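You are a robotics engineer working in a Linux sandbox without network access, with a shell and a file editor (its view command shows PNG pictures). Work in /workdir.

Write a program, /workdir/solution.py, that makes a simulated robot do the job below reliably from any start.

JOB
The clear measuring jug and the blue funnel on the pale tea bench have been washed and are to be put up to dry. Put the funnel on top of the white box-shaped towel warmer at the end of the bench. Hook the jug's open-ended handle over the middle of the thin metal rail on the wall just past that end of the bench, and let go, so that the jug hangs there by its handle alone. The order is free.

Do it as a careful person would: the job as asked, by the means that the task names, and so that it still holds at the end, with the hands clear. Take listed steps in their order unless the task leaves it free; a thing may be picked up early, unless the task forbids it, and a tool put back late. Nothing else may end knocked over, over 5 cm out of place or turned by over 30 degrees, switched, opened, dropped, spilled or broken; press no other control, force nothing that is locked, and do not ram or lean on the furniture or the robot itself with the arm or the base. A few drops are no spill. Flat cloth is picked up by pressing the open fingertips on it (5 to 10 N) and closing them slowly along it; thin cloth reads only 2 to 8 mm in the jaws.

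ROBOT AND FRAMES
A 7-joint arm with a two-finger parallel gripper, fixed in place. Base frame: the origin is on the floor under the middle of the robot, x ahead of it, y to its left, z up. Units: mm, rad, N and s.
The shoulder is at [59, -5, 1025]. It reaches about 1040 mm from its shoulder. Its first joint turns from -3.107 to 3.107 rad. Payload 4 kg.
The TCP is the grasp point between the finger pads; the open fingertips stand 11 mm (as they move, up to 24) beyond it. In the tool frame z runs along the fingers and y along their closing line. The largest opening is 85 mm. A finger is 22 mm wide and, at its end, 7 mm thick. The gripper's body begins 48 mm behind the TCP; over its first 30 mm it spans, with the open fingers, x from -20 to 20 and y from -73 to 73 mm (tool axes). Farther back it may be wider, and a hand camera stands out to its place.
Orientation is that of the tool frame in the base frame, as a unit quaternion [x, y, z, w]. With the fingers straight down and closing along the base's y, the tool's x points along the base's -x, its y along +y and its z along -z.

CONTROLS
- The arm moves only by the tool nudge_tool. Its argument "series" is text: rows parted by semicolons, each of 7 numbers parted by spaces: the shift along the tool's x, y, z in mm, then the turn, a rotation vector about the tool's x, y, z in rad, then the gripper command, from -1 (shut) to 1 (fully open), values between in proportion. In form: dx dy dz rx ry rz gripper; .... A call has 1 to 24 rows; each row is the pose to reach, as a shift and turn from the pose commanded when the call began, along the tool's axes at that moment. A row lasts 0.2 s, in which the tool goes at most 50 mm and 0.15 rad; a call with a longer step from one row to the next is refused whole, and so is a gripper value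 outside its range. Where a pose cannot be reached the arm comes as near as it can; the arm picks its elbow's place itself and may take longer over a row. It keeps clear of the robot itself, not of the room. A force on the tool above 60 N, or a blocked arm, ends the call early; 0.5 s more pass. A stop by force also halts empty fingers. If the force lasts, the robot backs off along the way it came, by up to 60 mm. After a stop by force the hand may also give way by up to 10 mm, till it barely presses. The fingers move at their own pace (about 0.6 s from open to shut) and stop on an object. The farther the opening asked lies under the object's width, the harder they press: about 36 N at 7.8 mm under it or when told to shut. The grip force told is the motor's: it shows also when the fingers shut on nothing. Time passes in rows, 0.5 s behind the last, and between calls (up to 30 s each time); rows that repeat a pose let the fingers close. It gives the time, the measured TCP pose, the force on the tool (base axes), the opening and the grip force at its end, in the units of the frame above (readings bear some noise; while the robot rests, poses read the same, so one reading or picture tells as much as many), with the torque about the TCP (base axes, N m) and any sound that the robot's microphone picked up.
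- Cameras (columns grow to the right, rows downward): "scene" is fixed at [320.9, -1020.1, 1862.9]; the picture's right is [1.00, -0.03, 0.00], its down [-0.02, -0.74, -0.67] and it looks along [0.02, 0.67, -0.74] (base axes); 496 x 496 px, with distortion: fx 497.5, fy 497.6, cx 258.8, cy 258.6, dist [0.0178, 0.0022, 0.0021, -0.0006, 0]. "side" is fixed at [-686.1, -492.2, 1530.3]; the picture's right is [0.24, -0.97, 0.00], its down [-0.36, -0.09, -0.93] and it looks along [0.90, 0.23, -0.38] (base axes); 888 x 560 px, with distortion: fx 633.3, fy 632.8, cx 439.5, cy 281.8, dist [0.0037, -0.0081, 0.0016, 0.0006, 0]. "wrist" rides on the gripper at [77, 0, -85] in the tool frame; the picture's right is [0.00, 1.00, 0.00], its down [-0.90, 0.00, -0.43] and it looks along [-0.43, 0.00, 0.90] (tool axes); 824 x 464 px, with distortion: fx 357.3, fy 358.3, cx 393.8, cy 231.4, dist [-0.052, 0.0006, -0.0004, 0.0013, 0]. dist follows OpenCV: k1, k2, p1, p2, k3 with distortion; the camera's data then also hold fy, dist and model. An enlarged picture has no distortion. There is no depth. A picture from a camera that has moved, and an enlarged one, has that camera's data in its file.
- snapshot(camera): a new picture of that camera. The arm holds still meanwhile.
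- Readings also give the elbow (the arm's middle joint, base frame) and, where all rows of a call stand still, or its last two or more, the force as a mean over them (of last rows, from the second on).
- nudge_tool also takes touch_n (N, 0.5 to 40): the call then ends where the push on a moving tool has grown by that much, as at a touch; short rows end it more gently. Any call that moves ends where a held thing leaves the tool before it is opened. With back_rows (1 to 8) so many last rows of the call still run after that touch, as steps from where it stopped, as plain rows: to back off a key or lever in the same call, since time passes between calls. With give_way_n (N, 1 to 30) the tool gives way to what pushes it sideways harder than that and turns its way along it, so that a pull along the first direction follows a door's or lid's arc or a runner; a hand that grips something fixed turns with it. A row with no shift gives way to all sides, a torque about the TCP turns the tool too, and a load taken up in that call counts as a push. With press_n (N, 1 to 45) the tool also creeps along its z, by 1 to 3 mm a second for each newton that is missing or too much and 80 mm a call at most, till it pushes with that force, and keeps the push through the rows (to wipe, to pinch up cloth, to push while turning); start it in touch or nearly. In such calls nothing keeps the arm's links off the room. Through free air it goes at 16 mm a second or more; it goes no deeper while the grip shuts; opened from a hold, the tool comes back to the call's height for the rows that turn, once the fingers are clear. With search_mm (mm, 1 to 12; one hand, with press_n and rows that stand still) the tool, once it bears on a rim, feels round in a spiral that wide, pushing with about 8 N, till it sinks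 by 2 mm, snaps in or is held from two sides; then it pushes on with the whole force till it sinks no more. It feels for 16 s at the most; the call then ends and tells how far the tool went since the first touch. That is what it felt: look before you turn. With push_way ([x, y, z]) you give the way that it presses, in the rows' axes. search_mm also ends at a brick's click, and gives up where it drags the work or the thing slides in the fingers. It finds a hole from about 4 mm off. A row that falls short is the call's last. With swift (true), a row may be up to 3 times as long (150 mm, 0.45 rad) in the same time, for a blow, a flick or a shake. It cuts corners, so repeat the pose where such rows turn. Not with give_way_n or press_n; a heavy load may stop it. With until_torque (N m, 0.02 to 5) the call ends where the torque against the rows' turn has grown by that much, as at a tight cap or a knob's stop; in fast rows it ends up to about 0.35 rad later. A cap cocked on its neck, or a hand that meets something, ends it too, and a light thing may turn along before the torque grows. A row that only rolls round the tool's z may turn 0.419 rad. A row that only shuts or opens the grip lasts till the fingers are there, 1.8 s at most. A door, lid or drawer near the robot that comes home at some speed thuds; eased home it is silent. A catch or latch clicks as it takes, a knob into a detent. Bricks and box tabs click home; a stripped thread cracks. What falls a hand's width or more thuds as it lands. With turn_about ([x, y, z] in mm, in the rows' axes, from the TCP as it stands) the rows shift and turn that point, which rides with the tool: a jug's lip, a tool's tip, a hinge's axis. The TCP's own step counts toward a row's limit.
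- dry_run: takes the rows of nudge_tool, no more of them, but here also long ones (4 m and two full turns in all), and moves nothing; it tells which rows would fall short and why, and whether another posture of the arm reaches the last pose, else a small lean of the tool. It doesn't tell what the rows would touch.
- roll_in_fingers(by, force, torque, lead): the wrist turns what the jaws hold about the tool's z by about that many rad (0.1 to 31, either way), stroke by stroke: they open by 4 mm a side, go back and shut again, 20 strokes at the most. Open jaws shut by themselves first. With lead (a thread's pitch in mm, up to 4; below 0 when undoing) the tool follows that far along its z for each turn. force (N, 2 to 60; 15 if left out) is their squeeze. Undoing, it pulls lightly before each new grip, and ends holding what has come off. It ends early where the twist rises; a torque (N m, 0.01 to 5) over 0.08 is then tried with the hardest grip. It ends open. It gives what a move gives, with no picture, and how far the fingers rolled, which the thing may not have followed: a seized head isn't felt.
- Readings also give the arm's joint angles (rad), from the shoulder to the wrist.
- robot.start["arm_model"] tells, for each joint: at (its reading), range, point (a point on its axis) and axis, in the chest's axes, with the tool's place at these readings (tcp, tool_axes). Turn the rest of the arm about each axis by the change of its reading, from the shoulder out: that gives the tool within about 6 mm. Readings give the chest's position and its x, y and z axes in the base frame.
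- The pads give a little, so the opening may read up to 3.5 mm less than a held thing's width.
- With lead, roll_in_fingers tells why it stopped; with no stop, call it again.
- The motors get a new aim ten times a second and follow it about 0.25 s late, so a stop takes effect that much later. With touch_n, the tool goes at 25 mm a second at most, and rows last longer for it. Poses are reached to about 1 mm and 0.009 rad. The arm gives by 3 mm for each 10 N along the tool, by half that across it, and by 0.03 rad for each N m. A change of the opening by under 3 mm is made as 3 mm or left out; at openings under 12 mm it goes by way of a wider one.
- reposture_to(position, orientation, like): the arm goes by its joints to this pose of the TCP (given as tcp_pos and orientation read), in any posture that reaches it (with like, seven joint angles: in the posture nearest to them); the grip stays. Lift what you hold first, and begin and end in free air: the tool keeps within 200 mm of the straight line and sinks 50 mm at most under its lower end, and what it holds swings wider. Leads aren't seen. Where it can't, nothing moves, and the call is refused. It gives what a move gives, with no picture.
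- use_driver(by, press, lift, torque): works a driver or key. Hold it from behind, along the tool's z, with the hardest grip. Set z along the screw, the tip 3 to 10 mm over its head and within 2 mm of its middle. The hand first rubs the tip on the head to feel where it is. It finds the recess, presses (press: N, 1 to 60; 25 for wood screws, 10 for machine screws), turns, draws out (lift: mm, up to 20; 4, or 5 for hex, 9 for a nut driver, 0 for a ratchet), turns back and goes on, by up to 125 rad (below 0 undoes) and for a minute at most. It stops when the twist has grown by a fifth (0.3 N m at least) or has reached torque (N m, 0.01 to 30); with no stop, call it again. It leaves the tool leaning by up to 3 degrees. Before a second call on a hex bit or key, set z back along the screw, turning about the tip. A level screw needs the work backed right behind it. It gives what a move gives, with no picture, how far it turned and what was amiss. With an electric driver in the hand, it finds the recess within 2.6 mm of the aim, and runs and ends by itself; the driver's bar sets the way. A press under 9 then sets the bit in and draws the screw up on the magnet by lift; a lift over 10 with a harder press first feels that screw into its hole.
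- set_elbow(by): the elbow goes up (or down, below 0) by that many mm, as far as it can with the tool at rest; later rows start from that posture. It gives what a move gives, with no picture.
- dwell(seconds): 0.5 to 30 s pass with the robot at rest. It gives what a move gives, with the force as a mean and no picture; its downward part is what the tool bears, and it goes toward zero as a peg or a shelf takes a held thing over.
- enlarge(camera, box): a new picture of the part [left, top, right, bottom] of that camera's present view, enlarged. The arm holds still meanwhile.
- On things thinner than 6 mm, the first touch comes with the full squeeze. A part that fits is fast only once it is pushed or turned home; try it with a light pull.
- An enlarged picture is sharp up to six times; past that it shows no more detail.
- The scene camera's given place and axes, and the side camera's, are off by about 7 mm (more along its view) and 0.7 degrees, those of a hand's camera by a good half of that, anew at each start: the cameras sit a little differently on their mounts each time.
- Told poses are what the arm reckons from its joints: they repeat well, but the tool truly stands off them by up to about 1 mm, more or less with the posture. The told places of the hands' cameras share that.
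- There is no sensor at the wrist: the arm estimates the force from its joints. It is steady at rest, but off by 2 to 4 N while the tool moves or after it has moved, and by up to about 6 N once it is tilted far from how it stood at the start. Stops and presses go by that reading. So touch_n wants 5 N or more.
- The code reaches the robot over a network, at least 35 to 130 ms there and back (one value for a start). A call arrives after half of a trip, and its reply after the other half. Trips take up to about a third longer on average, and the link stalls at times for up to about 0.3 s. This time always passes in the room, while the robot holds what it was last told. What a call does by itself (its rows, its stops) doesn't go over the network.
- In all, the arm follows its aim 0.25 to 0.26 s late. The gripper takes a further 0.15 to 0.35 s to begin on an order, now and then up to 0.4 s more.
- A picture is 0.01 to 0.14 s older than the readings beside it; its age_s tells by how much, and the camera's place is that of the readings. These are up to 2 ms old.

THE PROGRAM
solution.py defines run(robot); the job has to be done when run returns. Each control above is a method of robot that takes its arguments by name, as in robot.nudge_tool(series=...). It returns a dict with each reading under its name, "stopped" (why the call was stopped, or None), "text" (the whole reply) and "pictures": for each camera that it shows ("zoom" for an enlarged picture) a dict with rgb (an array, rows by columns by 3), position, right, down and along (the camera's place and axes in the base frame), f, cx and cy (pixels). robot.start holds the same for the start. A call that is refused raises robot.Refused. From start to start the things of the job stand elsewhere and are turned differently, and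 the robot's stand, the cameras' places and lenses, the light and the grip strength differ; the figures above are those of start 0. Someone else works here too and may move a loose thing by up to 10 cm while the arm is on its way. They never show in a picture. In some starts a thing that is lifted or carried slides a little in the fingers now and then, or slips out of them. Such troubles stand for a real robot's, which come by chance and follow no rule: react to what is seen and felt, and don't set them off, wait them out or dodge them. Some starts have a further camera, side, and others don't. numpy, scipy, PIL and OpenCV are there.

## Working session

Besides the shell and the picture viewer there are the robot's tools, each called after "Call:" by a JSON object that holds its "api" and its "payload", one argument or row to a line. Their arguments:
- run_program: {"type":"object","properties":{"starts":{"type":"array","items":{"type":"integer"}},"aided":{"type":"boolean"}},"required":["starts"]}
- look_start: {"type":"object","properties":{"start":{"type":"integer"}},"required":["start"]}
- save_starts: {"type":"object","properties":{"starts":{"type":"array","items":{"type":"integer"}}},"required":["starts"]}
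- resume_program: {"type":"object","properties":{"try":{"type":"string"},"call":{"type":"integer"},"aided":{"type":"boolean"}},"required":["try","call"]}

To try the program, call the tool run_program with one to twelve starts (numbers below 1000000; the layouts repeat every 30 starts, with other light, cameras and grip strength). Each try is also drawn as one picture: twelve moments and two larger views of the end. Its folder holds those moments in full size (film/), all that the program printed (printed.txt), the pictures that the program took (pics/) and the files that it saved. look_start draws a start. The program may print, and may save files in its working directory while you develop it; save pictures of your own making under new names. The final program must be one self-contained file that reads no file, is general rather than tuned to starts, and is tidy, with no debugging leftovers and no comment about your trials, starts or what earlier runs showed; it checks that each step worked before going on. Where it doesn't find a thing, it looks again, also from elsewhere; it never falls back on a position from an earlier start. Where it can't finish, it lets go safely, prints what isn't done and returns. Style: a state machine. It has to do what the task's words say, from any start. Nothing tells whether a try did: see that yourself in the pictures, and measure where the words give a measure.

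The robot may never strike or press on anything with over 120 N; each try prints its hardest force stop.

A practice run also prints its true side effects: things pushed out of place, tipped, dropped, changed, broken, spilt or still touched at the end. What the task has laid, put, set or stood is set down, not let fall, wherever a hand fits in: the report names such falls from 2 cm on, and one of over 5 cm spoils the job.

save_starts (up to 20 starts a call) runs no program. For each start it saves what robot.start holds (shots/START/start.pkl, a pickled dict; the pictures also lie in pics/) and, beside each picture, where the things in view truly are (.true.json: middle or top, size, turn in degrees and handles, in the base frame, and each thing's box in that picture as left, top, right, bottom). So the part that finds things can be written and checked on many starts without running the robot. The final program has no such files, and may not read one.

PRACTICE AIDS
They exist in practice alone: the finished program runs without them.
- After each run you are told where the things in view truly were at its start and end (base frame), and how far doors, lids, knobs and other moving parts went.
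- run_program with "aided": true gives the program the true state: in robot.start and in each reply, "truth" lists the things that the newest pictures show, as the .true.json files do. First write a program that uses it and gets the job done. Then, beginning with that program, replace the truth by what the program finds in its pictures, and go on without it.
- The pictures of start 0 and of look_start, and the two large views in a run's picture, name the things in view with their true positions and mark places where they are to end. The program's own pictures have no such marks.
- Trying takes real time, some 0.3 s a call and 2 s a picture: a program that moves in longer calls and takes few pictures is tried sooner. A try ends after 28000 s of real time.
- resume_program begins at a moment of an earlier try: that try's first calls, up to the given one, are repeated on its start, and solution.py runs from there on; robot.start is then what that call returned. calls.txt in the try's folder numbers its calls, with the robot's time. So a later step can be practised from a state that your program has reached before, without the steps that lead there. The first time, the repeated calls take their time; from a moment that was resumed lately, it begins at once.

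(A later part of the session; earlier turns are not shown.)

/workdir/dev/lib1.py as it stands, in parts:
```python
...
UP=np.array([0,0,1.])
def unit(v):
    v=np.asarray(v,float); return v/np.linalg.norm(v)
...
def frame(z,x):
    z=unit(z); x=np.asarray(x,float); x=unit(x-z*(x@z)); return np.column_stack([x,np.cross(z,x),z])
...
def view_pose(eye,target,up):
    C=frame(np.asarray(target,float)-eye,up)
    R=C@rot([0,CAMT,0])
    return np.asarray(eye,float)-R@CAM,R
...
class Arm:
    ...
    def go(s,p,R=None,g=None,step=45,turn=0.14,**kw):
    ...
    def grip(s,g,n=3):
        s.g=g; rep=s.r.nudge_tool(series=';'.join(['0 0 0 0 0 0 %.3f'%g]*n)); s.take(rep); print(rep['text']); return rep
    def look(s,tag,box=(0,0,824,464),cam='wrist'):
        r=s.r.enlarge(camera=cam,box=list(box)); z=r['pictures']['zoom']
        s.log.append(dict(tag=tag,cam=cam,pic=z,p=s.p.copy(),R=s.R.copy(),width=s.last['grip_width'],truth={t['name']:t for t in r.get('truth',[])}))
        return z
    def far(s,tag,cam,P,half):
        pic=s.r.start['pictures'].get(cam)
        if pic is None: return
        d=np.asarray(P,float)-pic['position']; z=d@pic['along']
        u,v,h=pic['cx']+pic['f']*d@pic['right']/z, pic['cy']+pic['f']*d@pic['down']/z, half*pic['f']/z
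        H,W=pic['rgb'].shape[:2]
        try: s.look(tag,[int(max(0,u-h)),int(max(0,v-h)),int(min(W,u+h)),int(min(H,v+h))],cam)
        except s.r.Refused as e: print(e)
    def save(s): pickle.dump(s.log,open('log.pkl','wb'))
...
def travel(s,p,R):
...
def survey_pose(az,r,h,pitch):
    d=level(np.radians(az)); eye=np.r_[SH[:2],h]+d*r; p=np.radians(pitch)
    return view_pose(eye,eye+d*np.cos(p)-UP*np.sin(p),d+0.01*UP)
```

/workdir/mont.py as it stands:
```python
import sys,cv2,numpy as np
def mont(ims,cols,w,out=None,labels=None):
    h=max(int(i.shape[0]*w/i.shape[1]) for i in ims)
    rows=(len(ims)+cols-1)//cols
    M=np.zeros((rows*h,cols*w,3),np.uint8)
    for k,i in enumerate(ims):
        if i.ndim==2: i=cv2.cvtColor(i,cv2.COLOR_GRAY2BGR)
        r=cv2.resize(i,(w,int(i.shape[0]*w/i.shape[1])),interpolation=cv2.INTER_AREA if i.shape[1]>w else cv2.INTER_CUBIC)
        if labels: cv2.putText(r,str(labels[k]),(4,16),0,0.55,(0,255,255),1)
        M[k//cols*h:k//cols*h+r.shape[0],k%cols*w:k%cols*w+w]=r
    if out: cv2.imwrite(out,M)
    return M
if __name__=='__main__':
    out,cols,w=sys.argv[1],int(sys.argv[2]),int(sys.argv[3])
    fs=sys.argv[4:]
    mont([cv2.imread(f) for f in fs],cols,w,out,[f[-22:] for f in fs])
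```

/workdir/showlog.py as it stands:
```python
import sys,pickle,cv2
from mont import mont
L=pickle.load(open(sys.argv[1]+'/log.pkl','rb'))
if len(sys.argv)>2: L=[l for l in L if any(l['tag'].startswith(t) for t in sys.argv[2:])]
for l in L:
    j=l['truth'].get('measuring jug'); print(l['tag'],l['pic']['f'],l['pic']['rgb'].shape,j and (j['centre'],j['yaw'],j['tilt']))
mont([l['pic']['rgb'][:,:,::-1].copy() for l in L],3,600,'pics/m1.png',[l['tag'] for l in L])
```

Call:
{"api": "run_program", "payload": {
  "starts": [7],
  "aided": true
}}

```text
start 7: the program ran to its end; ended at 68 s after 44 calls; force stops 0; side effects: none; picture: runs/006_start7/film.png
truly, at the start (base frame, mm): funnel middle [203.0, -675.0, 862.0], turned -156.0 degrees; towel warmer top top [492.0, -560.0, 1140.0], turned -90.0 degrees; measuring jug middle [207.0, -390.0, 872.0], turned 24.0 degrees; cloth rail bar top [624.0, 150.0, 1083.0], turned -90.0 degrees; light switch rocker middle [676.0, -190.0, 1343.0], turned to 7.0 degrees (shut -7.0, open 7.0)
truly, at the end (base frame, mm): funnel middle [203.0, -675.0, 862.0], turned -156.0 degrees; towel warmer top top [492.0, -560.0, 1140.0], turned -90.0 degrees; measuring jug middle [600.0, 152.0, 997.0], turned 5.0 degrees; cloth rail bar top [624.0, 150.0, 1083.0], turned -90.0 degrees
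truly, parts that move: light switch rocker turns from -7 (shut) to 7 (open) degrees: 7 at the start, 7 to 7 on the way, 7 at the end; towel warmer door turns from 0 (shut) to 110 (open) degrees: 0 at the start, 0 to 0 on the way, 0 at the end; towel warmer switch turns from -7 (shut) to 7 (open) degrees: -7 at the start, -7 to -7 on the way, -7 at the end; towel chest top drawer slides from 0 (shut) to 370 (open) mm: 0 at the start, 0 to 0 on the way, 0 at the end
 52. 54.] [95. 49. 47.]
travel [ 422.8  208.  1171.1] -> [ 422.5  208.8 1170.7] rot err 0.003 None [ 0.67  0.12  0.    1.37  0.21  1.49 -0.68] 0.001 [0.586, 0.122, -0.101, 1.363, 0.223, 1.494, -0.695] 5.2 dt 3.4
near JUG [449.0, 154.0, 1125.0] 3.0 15 [[525.0, 157.0, 1152.0]] in tool [14. 52. 54.] [94. 49. 47.]
go [ 520.4  208.  1181.7] -> [ 520.6  207.3 1182.2] rot err 0.002 None [0.552, 0.323, 0.03, 1.065, 0.173, 1.557, -0.518] [-0.4, 0.9, -4.2] 5.2
above JUG [547.0, 152.0, 1137.0] 3.0 15 [[623.0, 156.0, 1164.0]] in tool [14. 52. 54.] [94. 48. 47.]
go [ 539.5  208.  1123.4] -> [ 539.9  207.5 1122.7] rot err 0.007 None [0.515, 0.382, 0.028, 1.159, 0.143, 1.438, -0.503] [0.9, 1.0, -0.2] 5.2
half JUG [565.0, 153.0, 1076.0] 3.0 12 [[642.0, 156.0, 1100.0]] in tool [15. 51. 54.] [95. 49. 47.]
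go [ 549.   208.  1082.1] -> [ 548.5  208.8 1082.9] rot err 0.007 None [0.494, 0.433, 0.024, 1.199, 0.124, 1.382, -0.487] [1.8, -0.1, -0.5] 5.2
down JUG [572.0, 154.0, 1035.0] 3.0 10 [[650.0, 158.0, 1056.0]] in tool [14. 52. 54.] [95. 49. 47.]
go [ 553.3  208.  1057.4] -> [ 552.2  207.9 1064.1] rot err 0.009 stopped in row 9: the force on the tool changed by as much as was asked; the commanded pose now lies on the row's line, as far along as the tool got [0.494, 0.442, 0.028, 1.248, 0.129, 1.321, -0.501] [-0.8, -0.2, -1.3] 5.2
touch JUG [576.0, 153.0, 1017.0] 2.0 11 [[653.0, 156.0, 1039.0]] in tool [15. 52. 54.] [95. 49. 46.]
clock: 64.0
tcp_pos: [552.3, 207.9, 1064.0]
orientation: [0.996, -0.004, 0.086, 0.032]
contact_force: [0.7, -0.1, -2.1]
mean force: [0.51, -0.4, -2.06]
moment: [-0.16, -0.07, 0.16]
grip_width: 30.1
finger_force: 0.0
joint angles: [0.492, 0.449, 0.026, 1.236, 0.127, 1.333, -0.499]
elbow: [222.9, 81.0, 1403.9]
joints allow a turn about the tool's z of: [2.793, -4.014]
chest position: [-0.1, 0.0, 1024.7]
chest axes: [[1.0, 0.0, 0.0], [0.0, 1.0, 0.0], [0.0, 0.0, 1.0]]
open JUG [600.0, 152.0, 997.0] 5.0 38 [[658.0, 157.0, 1052.0]] in tool [36. 51. 78.] [102.  49.  33.]
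go [ 538.6  213.1 1142.7] -> [ 538.   213.2 1143.3] rot err 0.003 None [0.513, 0.421, 0.026, 1.026, 0.127, 1.571, -0.49] [0.1, 0.9, -0.9] 30.1
back JUG [600.0, 152.0, 997.0] 5.0 38 [[658.0, 157.0, 1052.0]] in tool [ 36.  51. 158.] [103.  48. 114.]
go [ 478.   213.2 1183.3] -> [ 478.5  212.6 1183.4] rot err 0.011 None [0.564, 0.298, 0.01, 1.077, 0.134, 1.649, -0.546] [0.1, 0.4, -2.7] 85.0
away JUG [600.0, 152.0, 997.0] 5.0 38 [[658.0, 157.0, 1052.0]] in tool [ 88.  49. 207.] [155.  46. 163.]
```

```bash
cd /workdir && grep -E '^(go|travel|REF|[a-z]+ JUG)' runs/006_start7/printed.txt | head -32; python3 showlog.py runs/006_start7 >/dev/null
```

```text
go [ 370.   -31.2 1159.4] -> [ 369.3  -31.6 1159.5] rot err 0.0 None [-2.218, -0.661, -1.045, 1.48, -0.613, 1.958, -2.121] [-0.2, 1.3, -2.2] 85.0
travel [ 425.5   -5.  1158.6] -> [ 425.3   -4.8 1158.8] rot err 0.006 None [-0.06 -0.49  0.    2.26 -0.11  0.41  0.14] 0.0 [-0.04, -0.49, 0.012, 2.262, -0.105, 0.401, 0.127] 85.0 dt 10.3
travel [ 465.8   -5.  1265.6] -> [ 465.4   -5.  1265.1] rot err 0.007 None [-0.03 -0.24  0.    1.6  -0.02  1.08  0.03] 0.0 [-0.044, -0.246, -0.007, 1.602, -0.03, 1.079, 0.045] 85.0 dt 3.0
travel [ 338.2 -403.8 1346.3] -> [ 337.8 -404.6 1346. ] rot err 0.004 None [-0.98  0.09  0.    0.97 -0.01  1.47  0.01] 0.0 [-0.963, 0.086, 0.021, 0.976, -0.017, 1.459, 0.024] 85.0 dt 3.4
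travel [ 138.4 -455.4 1260.3] -> [ 137.8 -455.2 1260.2] rot err 0.004 None [-1.41  0.07  0.    1.19 -0.    1.43  0.01] 0.0 [-1.339, 0.065, 0.077, 1.201, -0.012, 1.428, 0.019] 85.0 dt 2.1
start JUG [207.0, -390.0, 872.0] 24.0 0 [[281.0, -357.0, 880.0]] in tool [-215.  -80.  327.] [-229. -159.  312.]
travel [ 195.6 -353.6 1063.3] -> [ 195.4 -353.7 1063.9] rot err 0.006 None [-1.07 -0.05  0.    1.92  0.21  0.96 -0.6 ] 0.0 [-1.136, -0.051, -0.059, 1.916, 0.201, 0.962, -0.586] 85.0 dt 2.8
top JUG [207.0, -390.0, 872.0] 24.0 0 [[281.0, -357.0, 880.0]] in tool [-34. -11. 192.] [-62. -85. 173.]
go [ 165.4 -353.7 1193.9] -> [ 165.9 -352.7 1193.2] rot err 0.005 None [-1.14, -0.112, 0.019, 1.557, 0.148, 1.365, -0.417] [0.7, -0.6, -2.5] 85.0
travel [ 167.1 -331.2 1122.6] -> [ 167.1 -331.8 1122.6] rot err 0.004 None [-1.27  0.04  0.    1.58 -0.01  1.47  1.69] 0.0 [-1.084, 0.037, 0.192, 1.578, -0.012, 1.471, 1.696] 85.0 dt 6.9
high JUG [207.0, -390.0, 872.0] 24.0 0 [[281.0, -357.0, 880.0]] in tool [ 13.  55. 254.] [ 94.  55. 246.]
go [ 168.8 -335.  1052.8] -> [ 168.8 -334.2 1052.6] rot err 0.003 None [-1.082, 0.066, 0.199, 1.773, -0.023, 1.243, 1.707] [0.4, -0.1, -0.4] 42.3
pre JUG [207.0, -390.0, 872.0] 24.0 0 [[281.0, -357.0, 880.0]] in tool [ 12.  55. 184.] [ 93.  56. 176.]
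go [ 170.5 -338.8  982.9] -> [ 170.  -339.1  983.3] rot err 0.003 None [-1.086, 0.143, 0.206, 1.923, -0.044, 1.019, 1.731] [0.4, 1.8, 1.5] 42.3
hover JUG [207.0, -390.0, 872.0] 24.0 0 [[281.0, -357.0, 880.0]] in tool [ 13.  55. 115.] [ 94.  55. 107.]
go [ 172.  -342.1  923. ] -> [ 172.3 -342.   923.1] rot err 0.008 None [-1.094, 0.239, 0.202, 2.032, -0.077, 0.819, 1.754] [1.5, 0.2, -0.1] 42.3
at JUG [207.0, -390.0, 872.0] 24.0 0 [[281.0, -357.0, 880.0]] in tool [13. 55. 54.] [94. 55. 46.]
shut JUG [208.0, -386.0, 872.0] 26.0 0 [[280.0, -351.0, 880.0]] in tool [15. 51. 54.] [95. 48. 46.]
go [ 172.  -342.1  963. ] -> [ 172.2 -341.9  963.1] rot err 0.002 None [-1.086, 0.176, 0.208, 1.957, -0.054, 0.955, 1.74] [-0.9, 0.0, -3.8] 5.2
lift JUG [208.0, -386.0, 912.0] 27.0 1 [[280.0, -350.0, 919.0]] in tool [15. 52. 54.] [95. 49. 47.]
go [ 138.4 -347.  1073. ] -> [ 139.5 -347.9 1073.4] rot err 0.004 None [-1.126, 0.07, 0.255, 1.702, -0.03, 1.318, 1.805] [0.7, 0.7, -3.5] 5.2
out JUG [175.0, -392.0, 1022.0] 27.0 1 [[247.0, -356.0, 1029.0]] in tool [14. 52. 54.] [95. 49. 47.]
travel [ 237.6 -363.3 1143. ] -> [ 238.2 -363.4 1143.2] rot err 0.003 None [-1.07  0.22  0.    1.29  0.06  1.64 -0.2 ] 0.001 [-1.035, 0.223, 0.056, 1.293, 0.045, 1.635, -0.19] 5.2 dt 6.5
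turned JUG [190.0, -393.0, 1092.0] -71.0 1 [[216.0, -469.0, 1099.0]] in tool [15. 52. 54.] [95. 49. 47.]
travel [ 322.  -180.2 1300.1] -> [ 321.6 -179.9 1300.6] rot err 0.01 None [-0.38 -0.22  0.    1.32  0.23  1.62 -0.36] 0.0 [-0.384, -0.216, 0.007, 1.318, 0.222, 1.628, -0.353] 5.2 dt 2.6
mid JUG [308.0, -243.0, 1261.0] -42.0 26 [[359.0, -290.0, 1303.0]] in tool [14. 52. 54.] [95. 49. 47.]
travel [ 422.8  208.  1171.1] -> [ 422.5  208.8 1170.7] rot err 0.003 None [ 0.67  0.12  0.    1.37  0.21  1.49 -0.68] 0.001 [0.586, 0.122, -0.101, 1.363, 0.223, 1.494, -0.695] 5.2 dt 3.4
near JUG [449.0, 154.0, 1125.0] 3.0 15 [[525.0, 157.0, 1152.0]] in tool [14. 52. 54.] [94. 49. 47.]
go [ 520.4  208.  1181.7] -> [ 520.6  207.3 1182.2] rot err 0.002 None [0.552, 0.323, 0.03, 1.065, 0.173, 1.557, -0.518] [-0.4, 0.9, -4.2] 5.2
above JUG [547.0, 152.0, 1137.0] 3.0 15 [[623.0, 156.0, 1164.0]] in tool [14. 52. 54.] [94. 48. 47.]
go [ 539.5  208.  1123.4] -> [ 539.9  207.5 1122.7] rot err 0.007 None [0.515, 0.382, 0.028, 1.159, 0.143, 1.438, -0.503] [0.9, 1.0, -0.2] 5.2
half JUG [565.0, 153.0, 1076.0] 3.0 12 [[642.0, 156.0, 1100.0]] in tool [15. 51. 54.] [95. 49. 47.]
```

View /workdir/pics/m1.png

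```text
read_image /workdir/pics/m1.png failed: ret.returncode=1, ret.stderr=b'convert: the picture is 1800x4200 pixels; each side may be at most 4096\n'
```

```bash
cd /workdir && sed -i 's/,3,600,/,4,480,/' showlog.py; sed -i "s/^mont(\[l\['pic'\]\['rgb'\]\[:,:,::-1\].copy() for l in L\]/def fit(a):\n    a=a[:,:,::-1].copy(); return cv2.copyMakeBorder(a,0,0,0,max(0,int(a.shape[0]*1.5)-a.shape[1]),cv2.BORDER_CONSTANT)\nmont([fit(l['pic']['rgb']) for l in L]/" showlog.py; python3 showlog.py runs/006_start7 >/dev/null; python3 - <<'E'
import pickle
for s in range(40):
    d=pickle.load(open(f'/workdir/shots/{s}/start.pkl','rb')); print(s,d['tcp_pos'],d['orientation'],d['joint angles'],d['elbow'])
E
```

```text
0 [371.0, -43.0, 1129.3] [0.0, 1.0, 0.001, 0.0] [-0.197, 0.002, -0.054, 1.592, -0.002, 1.55, -2.998] [59.0, -5.1, 1446.1]
1 [371.9, -35.5, 1129.1] [0.0, 1.0, 0.0, 0.0] [-0.094, -0.002, 0.023, 1.593, 0.0, 1.55, -3.025] [58.9, -5.0, 1446.2]
2 [371.2, -43.5, 1129.1] [0.0, 1.0, 0.0, 0.0] [-0.197, 0.002, -0.054, 1.592, 0.0, 1.55, -2.998] [58.8, -4.9, 1446.0]
3 [372.4, -32.9, 1129.2] [0.0, 1.0, 0.0, 0.0] [-0.093, -0.002, 0.017, 1.593, 0.0, 1.55, -3.032] [59.1, -4.9, 1446.0]
4 [370.3, -50.3, 1128.8] [-0.001, 1.0, 0.0, -0.001] [-0.159, 0.0, 0.005, 1.593, 0.0, 1.55, -2.974] [59.0, -5.1, 1446.1]
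5 [491.1, -88.7, 1129.5] [0.001, 1.0, 0.0, 0.001] [-0.047, 0.302, 0.236, 1.234, -0.07, 1.613, -2.873] [186.1, -11.1, 1426.0]
6 [370.4, -47.8, 1129.1] [-0.002, 1.0, 0.001, 0.0] [1.108, 0.529, 2.026, 1.62, -0.48, 1.752, -2.251] [170.0, 188.0, 1385.1]
7 [372.5, -31.2, 1129.4] [0.0, 1.0, 0.0, 0.0] [-2.264, -0.761, -1.002, 1.571, -0.675, 1.951, -2.014] [241.0, 230.9, 1326.0]
8 [373.2, -13.8, 1129.5] [0.0, 1.0, 0.0, 0.0] [1.47, -0.175, 1.323, 1.621, 0.169, 1.564, 2.99] [62.9, -67.9, 1440.2]
9 [371.2, -41.5, 1129.3] [0.0, 1.0, 0.0, 0.0] [-0.195, 0.002, -0.059, 1.592, 0.0, 1.55, -3.005] [59.1, -5.1, 1445.9]
10 [371.6, -41.8, 1129.5] [0.0, 1.0, 0.0, 0.0] [-0.195, 0.002, -0.058, 1.59, 0.0, 1.55, -3.002] [58.9, -5.0, 1446.1]
11 [484.4, -117.3, 1129.3] [0.0, 1.0, 0.0, 0.0] [0.045, 0.314, 0.478, 1.239, -0.143, 1.62, -2.737] [193.2, -0.1, 1424.1]
12 [372.3, -40.6, 1129.1] [-0.002, 1.0, -0.003, 0.0] [1.124, 0.545, 2.035, 1.618, -0.489, 1.759, -2.262] [169.9, 195.1, 1381.9]
13 [489.8, -94.4, 1129.8] [0.0, 1.0, 0.0, 0.0] [0.106, 0.314, 0.489, 1.241, -0.147, 1.621, -2.787] [193.2, 8.0, 1424.0]
14 [498.7, -20.2, 983.3] [0.0, 1.0, 0.0, 0.0] [-0.796, 0.759, -1.374, 1.587, 0.75, 1.424, 2.499] [252.0, -210.9, 1334.0]
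15 [371.4, -38.4, 1129.0] [-0.001, 1.0, 0.0, -0.001] [-0.096, -0.002, 0.031, 1.593, 0.0, 1.55, -3.012] [59.1, -5.0, 1446.0]
16 [372.5, -39.3, 1130.0] [-0.003, 1.0, -0.002, 0.001] [-2.155, -0.593, -1.154, 1.567, -0.552, 1.799, -2.203] [185.1, 205.0, 1370.1]
17 [372.2, -31.0, 1129.3] [0.0, 1.0, 0.001, 0.0] [1.136, 0.562, 2.051, 1.621, -0.504, 1.775, -2.269] [170.1, 201.0, 1377.8]
18 [490.9, -88.0, 1129.5] [0.0, 1.0, 0.0, 0.0] [0.031, 0.305, 0.351, 1.237, -0.105, 1.616, -2.841] [189.0, -2.2, 1424.9]
19 [371.7, -37.6, 1129.0] [0.001, 1.0, 0.0, -0.001] [-0.098, -0.002, 0.028, 1.593, 0.0, 1.55, -3.019] [58.9, -5.1, 1446.2]
20 [492.8, -78.2, 1129.6] [0.001, 1.0, 0.0, 0.0] [0.143, 0.314, 0.487, 1.241, -0.145, 1.621, -2.827] [192.2, 12.8, 1424.0]
21 [370.3, -47.9, 1129.1] [0.0, 1.0, 0.0, 0.0] [1.646, -0.436, 1.253, 1.62, 0.414, 1.658, 2.758] [83.0, -170.8, 1409.1]
22 [373.0, 11.8, 1129.3] [0.0, 1.0, 0.0, 0.0] [-1.019, 0.665, -1.97, 1.571, 0.625, 1.813, 2.271] [181.0, -225.0, 1359.9]
23 [372.7, -34.6, 1129.4] [0.001, 1.0, 0.0, 0.001] [1.571, -0.309, 1.312, 1.62, 0.298, 1.599, 2.88] [69.9, -122.1, 1427.0]
24 [374.5, -8.0, 1129.5] [0.0, 1.0, 0.001, 0.002] [-2.016, -0.532, -1.204, 1.569, -0.506, 1.754, -2.379] [146.1, 201.1, 1383.9]
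25 [371.7, -36.4, 1128.8] [0.0, 1.0, -0.001, -0.001] [-0.094, 0.0, 0.024, 1.595, 0.002, 1.55, -3.023] [59.0, -4.8, 1446.1]
26 [492.7, -77.0, 1129.3] [0.0, 1.0, 0.0, 0.0] [0.103, 0.309, 0.421, 1.239, -0.124, 1.618, -2.848] [190.0, 7.9, 1425.0]
27 [499.4, -3.2, 983.3] [-0.001, 1.0, 0.0, 0.001] [0.819, 0.731, 1.477, 1.642, -0.735, 1.454, -2.409] [263.1, 201.1, 1334.0]
28 [373.3, -16.0, 1129.3] [0.0, 1.0, -0.001, 0.0] [1.915, -0.63, 1.126, 1.62, 0.578, 1.787, 2.405] [150.0, -225.9, 1368.0]
29 [490.8, -89.0, 1129.2] [0.0, 1.0, 0.0, 0.0] [-0.047, 0.302, 0.237, 1.234, -0.07, 1.613, -2.871] [186.2, -10.9, 1425.9]
30 [371.4, -43.5, 1129.1] [0.0, 1.0, 0.0, 0.0] [1.117, 0.538, 2.032, 1.62, -0.485, 1.756, -2.26] [170.0, 191.9, 1383.0]
31 [372.1, -35.0, 1128.8] [0.0, 1.0, 0.0, -0.001] [-2.15, -0.599, -1.154, 1.569, -0.557, 1.805, -2.211] [185.0, 206.9, 1368.9]
32 [371.3, -43.8, 1129.5] [0.0, 1.0, 0.0, 0.001] [1.117, 0.536, 2.033, 1.62, -0.485, 1.758, -2.26] [170.0, 191.2, 1384.1]
33 [372.0, -33.6, 1129.4] [0.001, 1.0, 0.0, 0.0] [1.576, -0.312, 1.311, 1.621, 0.302, 1.602, 2.871] [71.0, -122.9, 1427.1]
34 [369.9, -50.8, 1129.1] [0.0, 1.0, 0.0, 0.0] [-0.168, 0.0, 0.0, 1.593, 0.0, 1.55, -2.976] [59.0, -5.1, 1446.0]
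35 [491.4, -88.7, 1129.5] [0.0, 1.0, -0.001, 0.001] [0.035, 0.305, 0.354, 1.237, -0.103, 1.614, -2.841] [188.9, -0.9, 1425.0]
36 [370.4, -48.5, 1129.3] [0.0, 1.0, 0.0, 0.0] [-0.141, 0.0, 0.019, 1.593, 0.0, 1.55, -2.983] [59.0, -4.9, 1446.1]
37 [372.6, -31.5, 1129.5] [0.0, 1.0, 0.0, 0.0] [-2.264, -0.761, -1.002, 1.571, -0.677, 1.951, -2.014] [241.9, 231.0, 1326.1]
38 [373.7, -14.5, 1129.5] [0.001, 1.0, -0.001, 0.001] [1.468, -0.173, 1.325, 1.621, 0.169, 1.562, 2.991] [63.1, -67.1, 1439.9]
39 [371.6, -41.6, 1129.3] [0.0, 1.0, -0.001, 0.0] [1.121, 0.541, 2.033, 1.62, -0.487, 1.759, -2.262] [169.9, 193.3, 1383.1]
```

View /workdir/pics/m1.png

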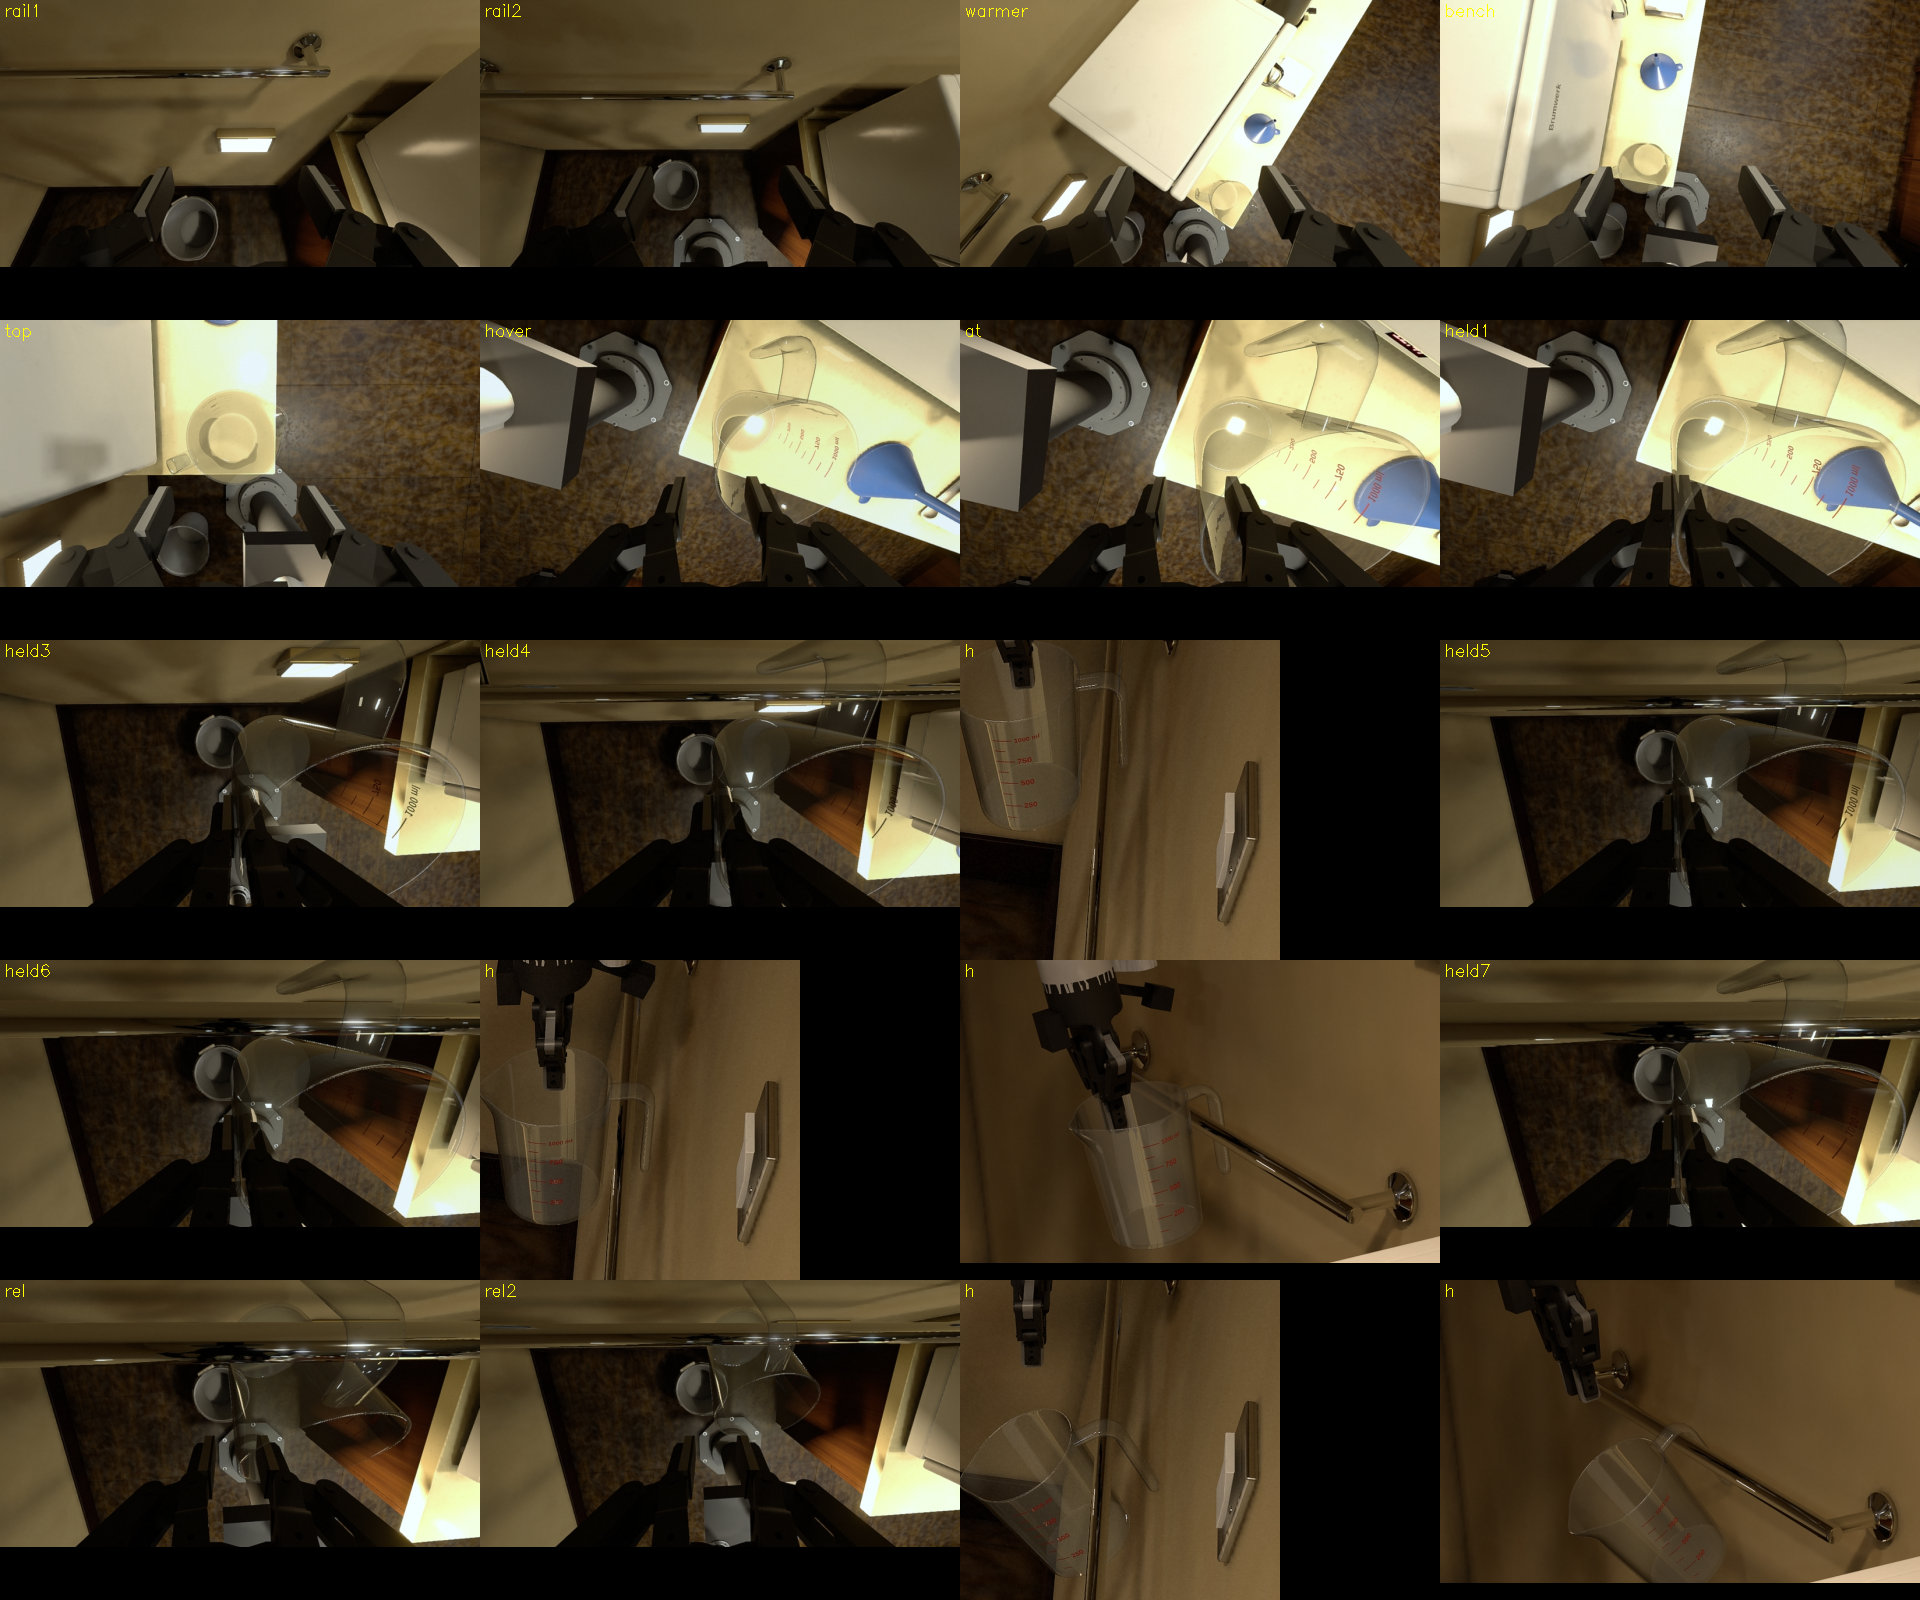

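```bash
cd /workdir && cat dev/lib1.py > solution.py; cat >> solution.py <<'E'
def run(robot):
    a=Arm(robot)
    a.travel(*survey_pose(0,340,1270,60)); a.look('rail1')
    a.travel(*survey_pose(0,410,1380,75)); a.look('rail2')
    a.travel(*view_pose([520,-50,1300],[600,-50,1000],[1,0,0])); a.look('rail3')
    a.travel(*view_pose([440,100,1250],[600,0,1000],[1,0,0])); a.look('rail4')
    cam=robot.start['pictures']['side']['position']
    P=np.array([200,-380,1150.]); v=unit(P+[0,0,100]-cam); z=-unit(UP-v*v[2]); s=np.cross(v,UP)
    a.travel(*survey_pose(-55,500,1460,80)); a.look('warmer')
    a.travel(*survey_pose(-80,490,1370,90)); a.look('bench')
    a.travel(P,frame(z,s)); a.far('g','side',P-z*120,160)
    a.grip(-1); a.far('g','side',P-z*120,160)
    a.go(P+[-40,0,0],frame(z,v)); a.far('g','side',P-z*120,160)
    a.grip(0); a.far('g','side',P-z*120,160)
    a.grip(1)
    a.travel(*view_pose([150,-520,1180],[280,-720,950],[0,0,1])); a.look('door1')
    a.travel(*view_pose([60,-700,1100],[290,-740,900],[0,0,1])); a.look('door2')
    a.travel(*view_pose([90,-600,1060],[219,-649,860],[0,0,1])); a.look('door3')
    a.save()
E
```

```text
(no output)
```

Call:
{"api": "run_program", "payload": {
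  "starts": [0],
  "aided": true
}}

```text
start 0: the program ran to its end; ended at 46 s after 27 calls; force stops 1, the hardest at 60 N; side effects: none; picture: runs/007_start0/film.png
truly, at the start (base frame, mm): funnel middle [212.0, -642.0, 862.0], turned 134.0 degrees; towel warmer top top [442.0, -560.0, 1140.0], turned -90.0 degrees; measuring jug middle [187.0, -419.0, 872.0], turned 137.0 degrees; cloth rail bar top [574.0, 150.0, 1083.0], turned -90.0 degrees; light switch rocker middle [626.0, -190.0, 1343.0], turned to 7.0 degrees (shut -7.0, open 7.0)
truly, at the end (base frame, mm): funnel middle [212.0, -642.0, 862.0], turned 134.0 degrees; towel warmer top top [442.0, -560.0, 1140.0], turned -90.0 degrees; measuring jug middle [187.0, -419.0, 872.0], turned 137.0 degrees; cloth rail bar top [574.0, 150.0, 1083.0], turned -90.0 degrees; towel warmer door middle [287.0, -561.0, 999.0], turned to -0.0 degrees (shut 0.0, open 110.0); towel warmer switch middle [288.0, -710.0, 834.0], turned to -7.0 degrees (shut -7.0, open 7.0); white guest towel middle [174.0, -910.0, 812.0], its own corners [[228.0, -972.0, 803.0], [231.0, -967.0, 809.0], [253.0, -953.0, 807.0], [229.0, -974.0, 819.0]], 29% lying open; towel chest top drawer middle [265.0, -640.0, 646.0], slid to 0.0 (shut 0.0, open 370.0)
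truly, parts that move: light switch rocker turns from -7 (shut) to 7 (open) degrees: 7 at the start, 7 to 7 on the way, 7 at the end; towel warmer door turns from 0 (shut) to 110 (open) degrees: 0 at the start, 0 to 0 on the way, -0 at the end; towel warmer switch turns from -7 (shut) to 7 (open) degrees: -7 at the start, -7 to -7 on the way, -7 at the end; towel chest top drawer slides from 0 (shut) to 370 (open) mm: 0 at the start, 0 to 0 on the way, 0 at the end
el [ 200. -380. 1150.] -> [ 199.8 -379.7 1149.8] rot err 0.004 None [-1.01  0.29  0.    1.22  0.28  1.75 -0.4 ] 0.0 [-1.014, 0.29, -0.002, 1.227, 0.281, 1.745, -0.401] 85.3 dt 2.0
clock: 30.7
tcp_pos: [199.6, -379.8, 1149.9]
orientation: [0.741, -0.654, -0.099, 0.115]
contact_force: [1.4, -0.1, -1.1]
mean force: [1.44, -0.12, -1.08]
moment: [0.08, 0.26, -0.2]
grip_width: 0.0
finger_force: 28.7
joint angles: [-1.014, 0.29, -0.002, 1.227, 0.281, 1.747, -0.401]
elbow: [118.9, -105.1, 1428.0]
joints allow a turn about the tool's z of: [2.793, -3.665]
chest position: [0.1, 0.0, 1024.8]
chest axes: [[1.0, 0.0, 0.0], [0.0, 1.0, 0.0], [0.0, 0.0, 1.0]]
go [ 160. -380. 1150.] -> [ 160.7 -379.9 1150.2] rot err 0.007 None [-1.227, 0.253, -0.182, 1.279, 0.325, 1.728, 1.208] [0.7, 0.5, -1.0] 0.0
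clock: 35.5
tcp_pos: [160.5, -380.1, 1150.0]
orientation: [0.987, 0.063, -0.149, 0.007]
contact_force: [0.9, 0.8, -1.2]
mean force: [0.97, 0.63, -1.16]
moment: [0.01, 0.2, -0.1]
grip_width: 42.4
finger_force: 0.0
joint angles: [-1.227, 0.255, -0.182, 1.279, 0.325, 1.728, 1.21]
elbow: [90.0, -100.0, 1432.1]
joints allow a turn about the tool's z of: [4.363, -1.92]
chest position: [0.1, 0.0, 1024.8]
chest axes: [[1.0, 0.0, 0.0], [0.0, 1.0, 0.0], [0.0, 0.0, 1.0]]
clock: 37.2
tcp_pos: [160.5, -380.1, 1150.0]
orientation: [0.987, 0.063, -0.149, 0.007]
contact_force: [1.0, 0.6, -1.0]
mean force: [0.95, 0.65, -1.13]
moment: [0.03, 0.2, -0.1]
grip_width: 84.8
finger_force: 0.0
joint angles: [-1.227, 0.255, -0.182, 1.279, 0.325, 1.728, 1.21]
elbow: [90.0, -100.0, 1432.1]
joints allow a turn about the tool's z of: [4.363, -1.92]
chest position: [0.1, 0.0, 1024.8]
chest axes: [[1.0, 0.0, 0.0], [0.0, 1.0, 0.0], [0.0, 0.0, 1.0]]
travel [ 180.7 -567.2 1080.3] -> [ 262.6 -329.3 1092.9] rot err 1.319 the arm was blocked (hand on something outside); the commanded pose is now the measured one [-1.7   0.31  0.    2.16 -2.12  0.8   2.55] 0.0 [-1.414, 0.227, -0.016, 1.573, -0.48, 1.503, 1.342] 85.5 dt 4.0
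travel [ 121.1 -710.6 1003.8] -> [ 256.9 -449.9 1081.5] rot err 0.729 the force on the tool passed its limit at 60 N (the readings are from after the stop); the commanded pose is now the measured one [-1.91  1.23  0.    0.61 -1.27  1.66  1.87] 0.001 [-1.588, 0.531, -0.037, 1.283, -0.661, 1.592, 1.538] 84.8 dt 1.9
travel [ 123.1 -612.6  951.1] -> [ 122.7 -612.5  950.9] rot err 0.004 None [-1.92  0.83  0.    1.44 -1.16  1.23  2.2 ] 0.0 [-1.927, 0.831, -0.009, 1.447, -1.161, 1.227, 2.197] 84.8 dt 2.8
```

```bash
cd /workdir && python3 - <<'E'
import cv2,numpy as np,pickle
from mont import mont
L=pickle.load(open('runs/007_start0/log.pkl','rb'))
def proj(pic,P):
    d=np.asarray(P,float)-pic['position']; z=d@pic['along']
    return np.stack([pic['cx']+pic['f']*(d@pic['right'])/z, pic['cy']+pic['f']*(d@pic['down'])/z],-1)
outs=[]
for k,l in enumerate([l for l in L if l['tag']=='g']):
    pic=l['pic']
    a=np.clip((pic['rgb'][:,:,::-1]/255.)**0.5*300,0,255).astype(np.uint8)
    ax=0 if k<2 else 1
    S=2.5
    xs=(np.arange(600)/S-120); zs=(np.arange(800)/S-270)
    X,Z=np.meshgrid(xs,zs); P=l['p']+X[...,None]*l['R'][:,ax]+Z[...,None]*l['R'][:,2]
    uv=proj(pic,P).astype(np.float32)
    b=cv2.remap(a,uv[...,0],uv[...,1],cv2.INTER_CUBIC)
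    for x in range(-100,120,20):
        for z in range(-260,50,20): cv2.circle(b,(int((x+120)*S),int((z+270)*S)),2 if x%100==0 or z%100==0 else 1,(0,255,0),-1)
    outs.append(b)
mont([outs[0],outs[2],outs[3]],3,600,'pics/m2.png')
E
python3 showlog.py runs/007_start0 rail warmer bench door >/dev/null
```

```text
(no output)
```

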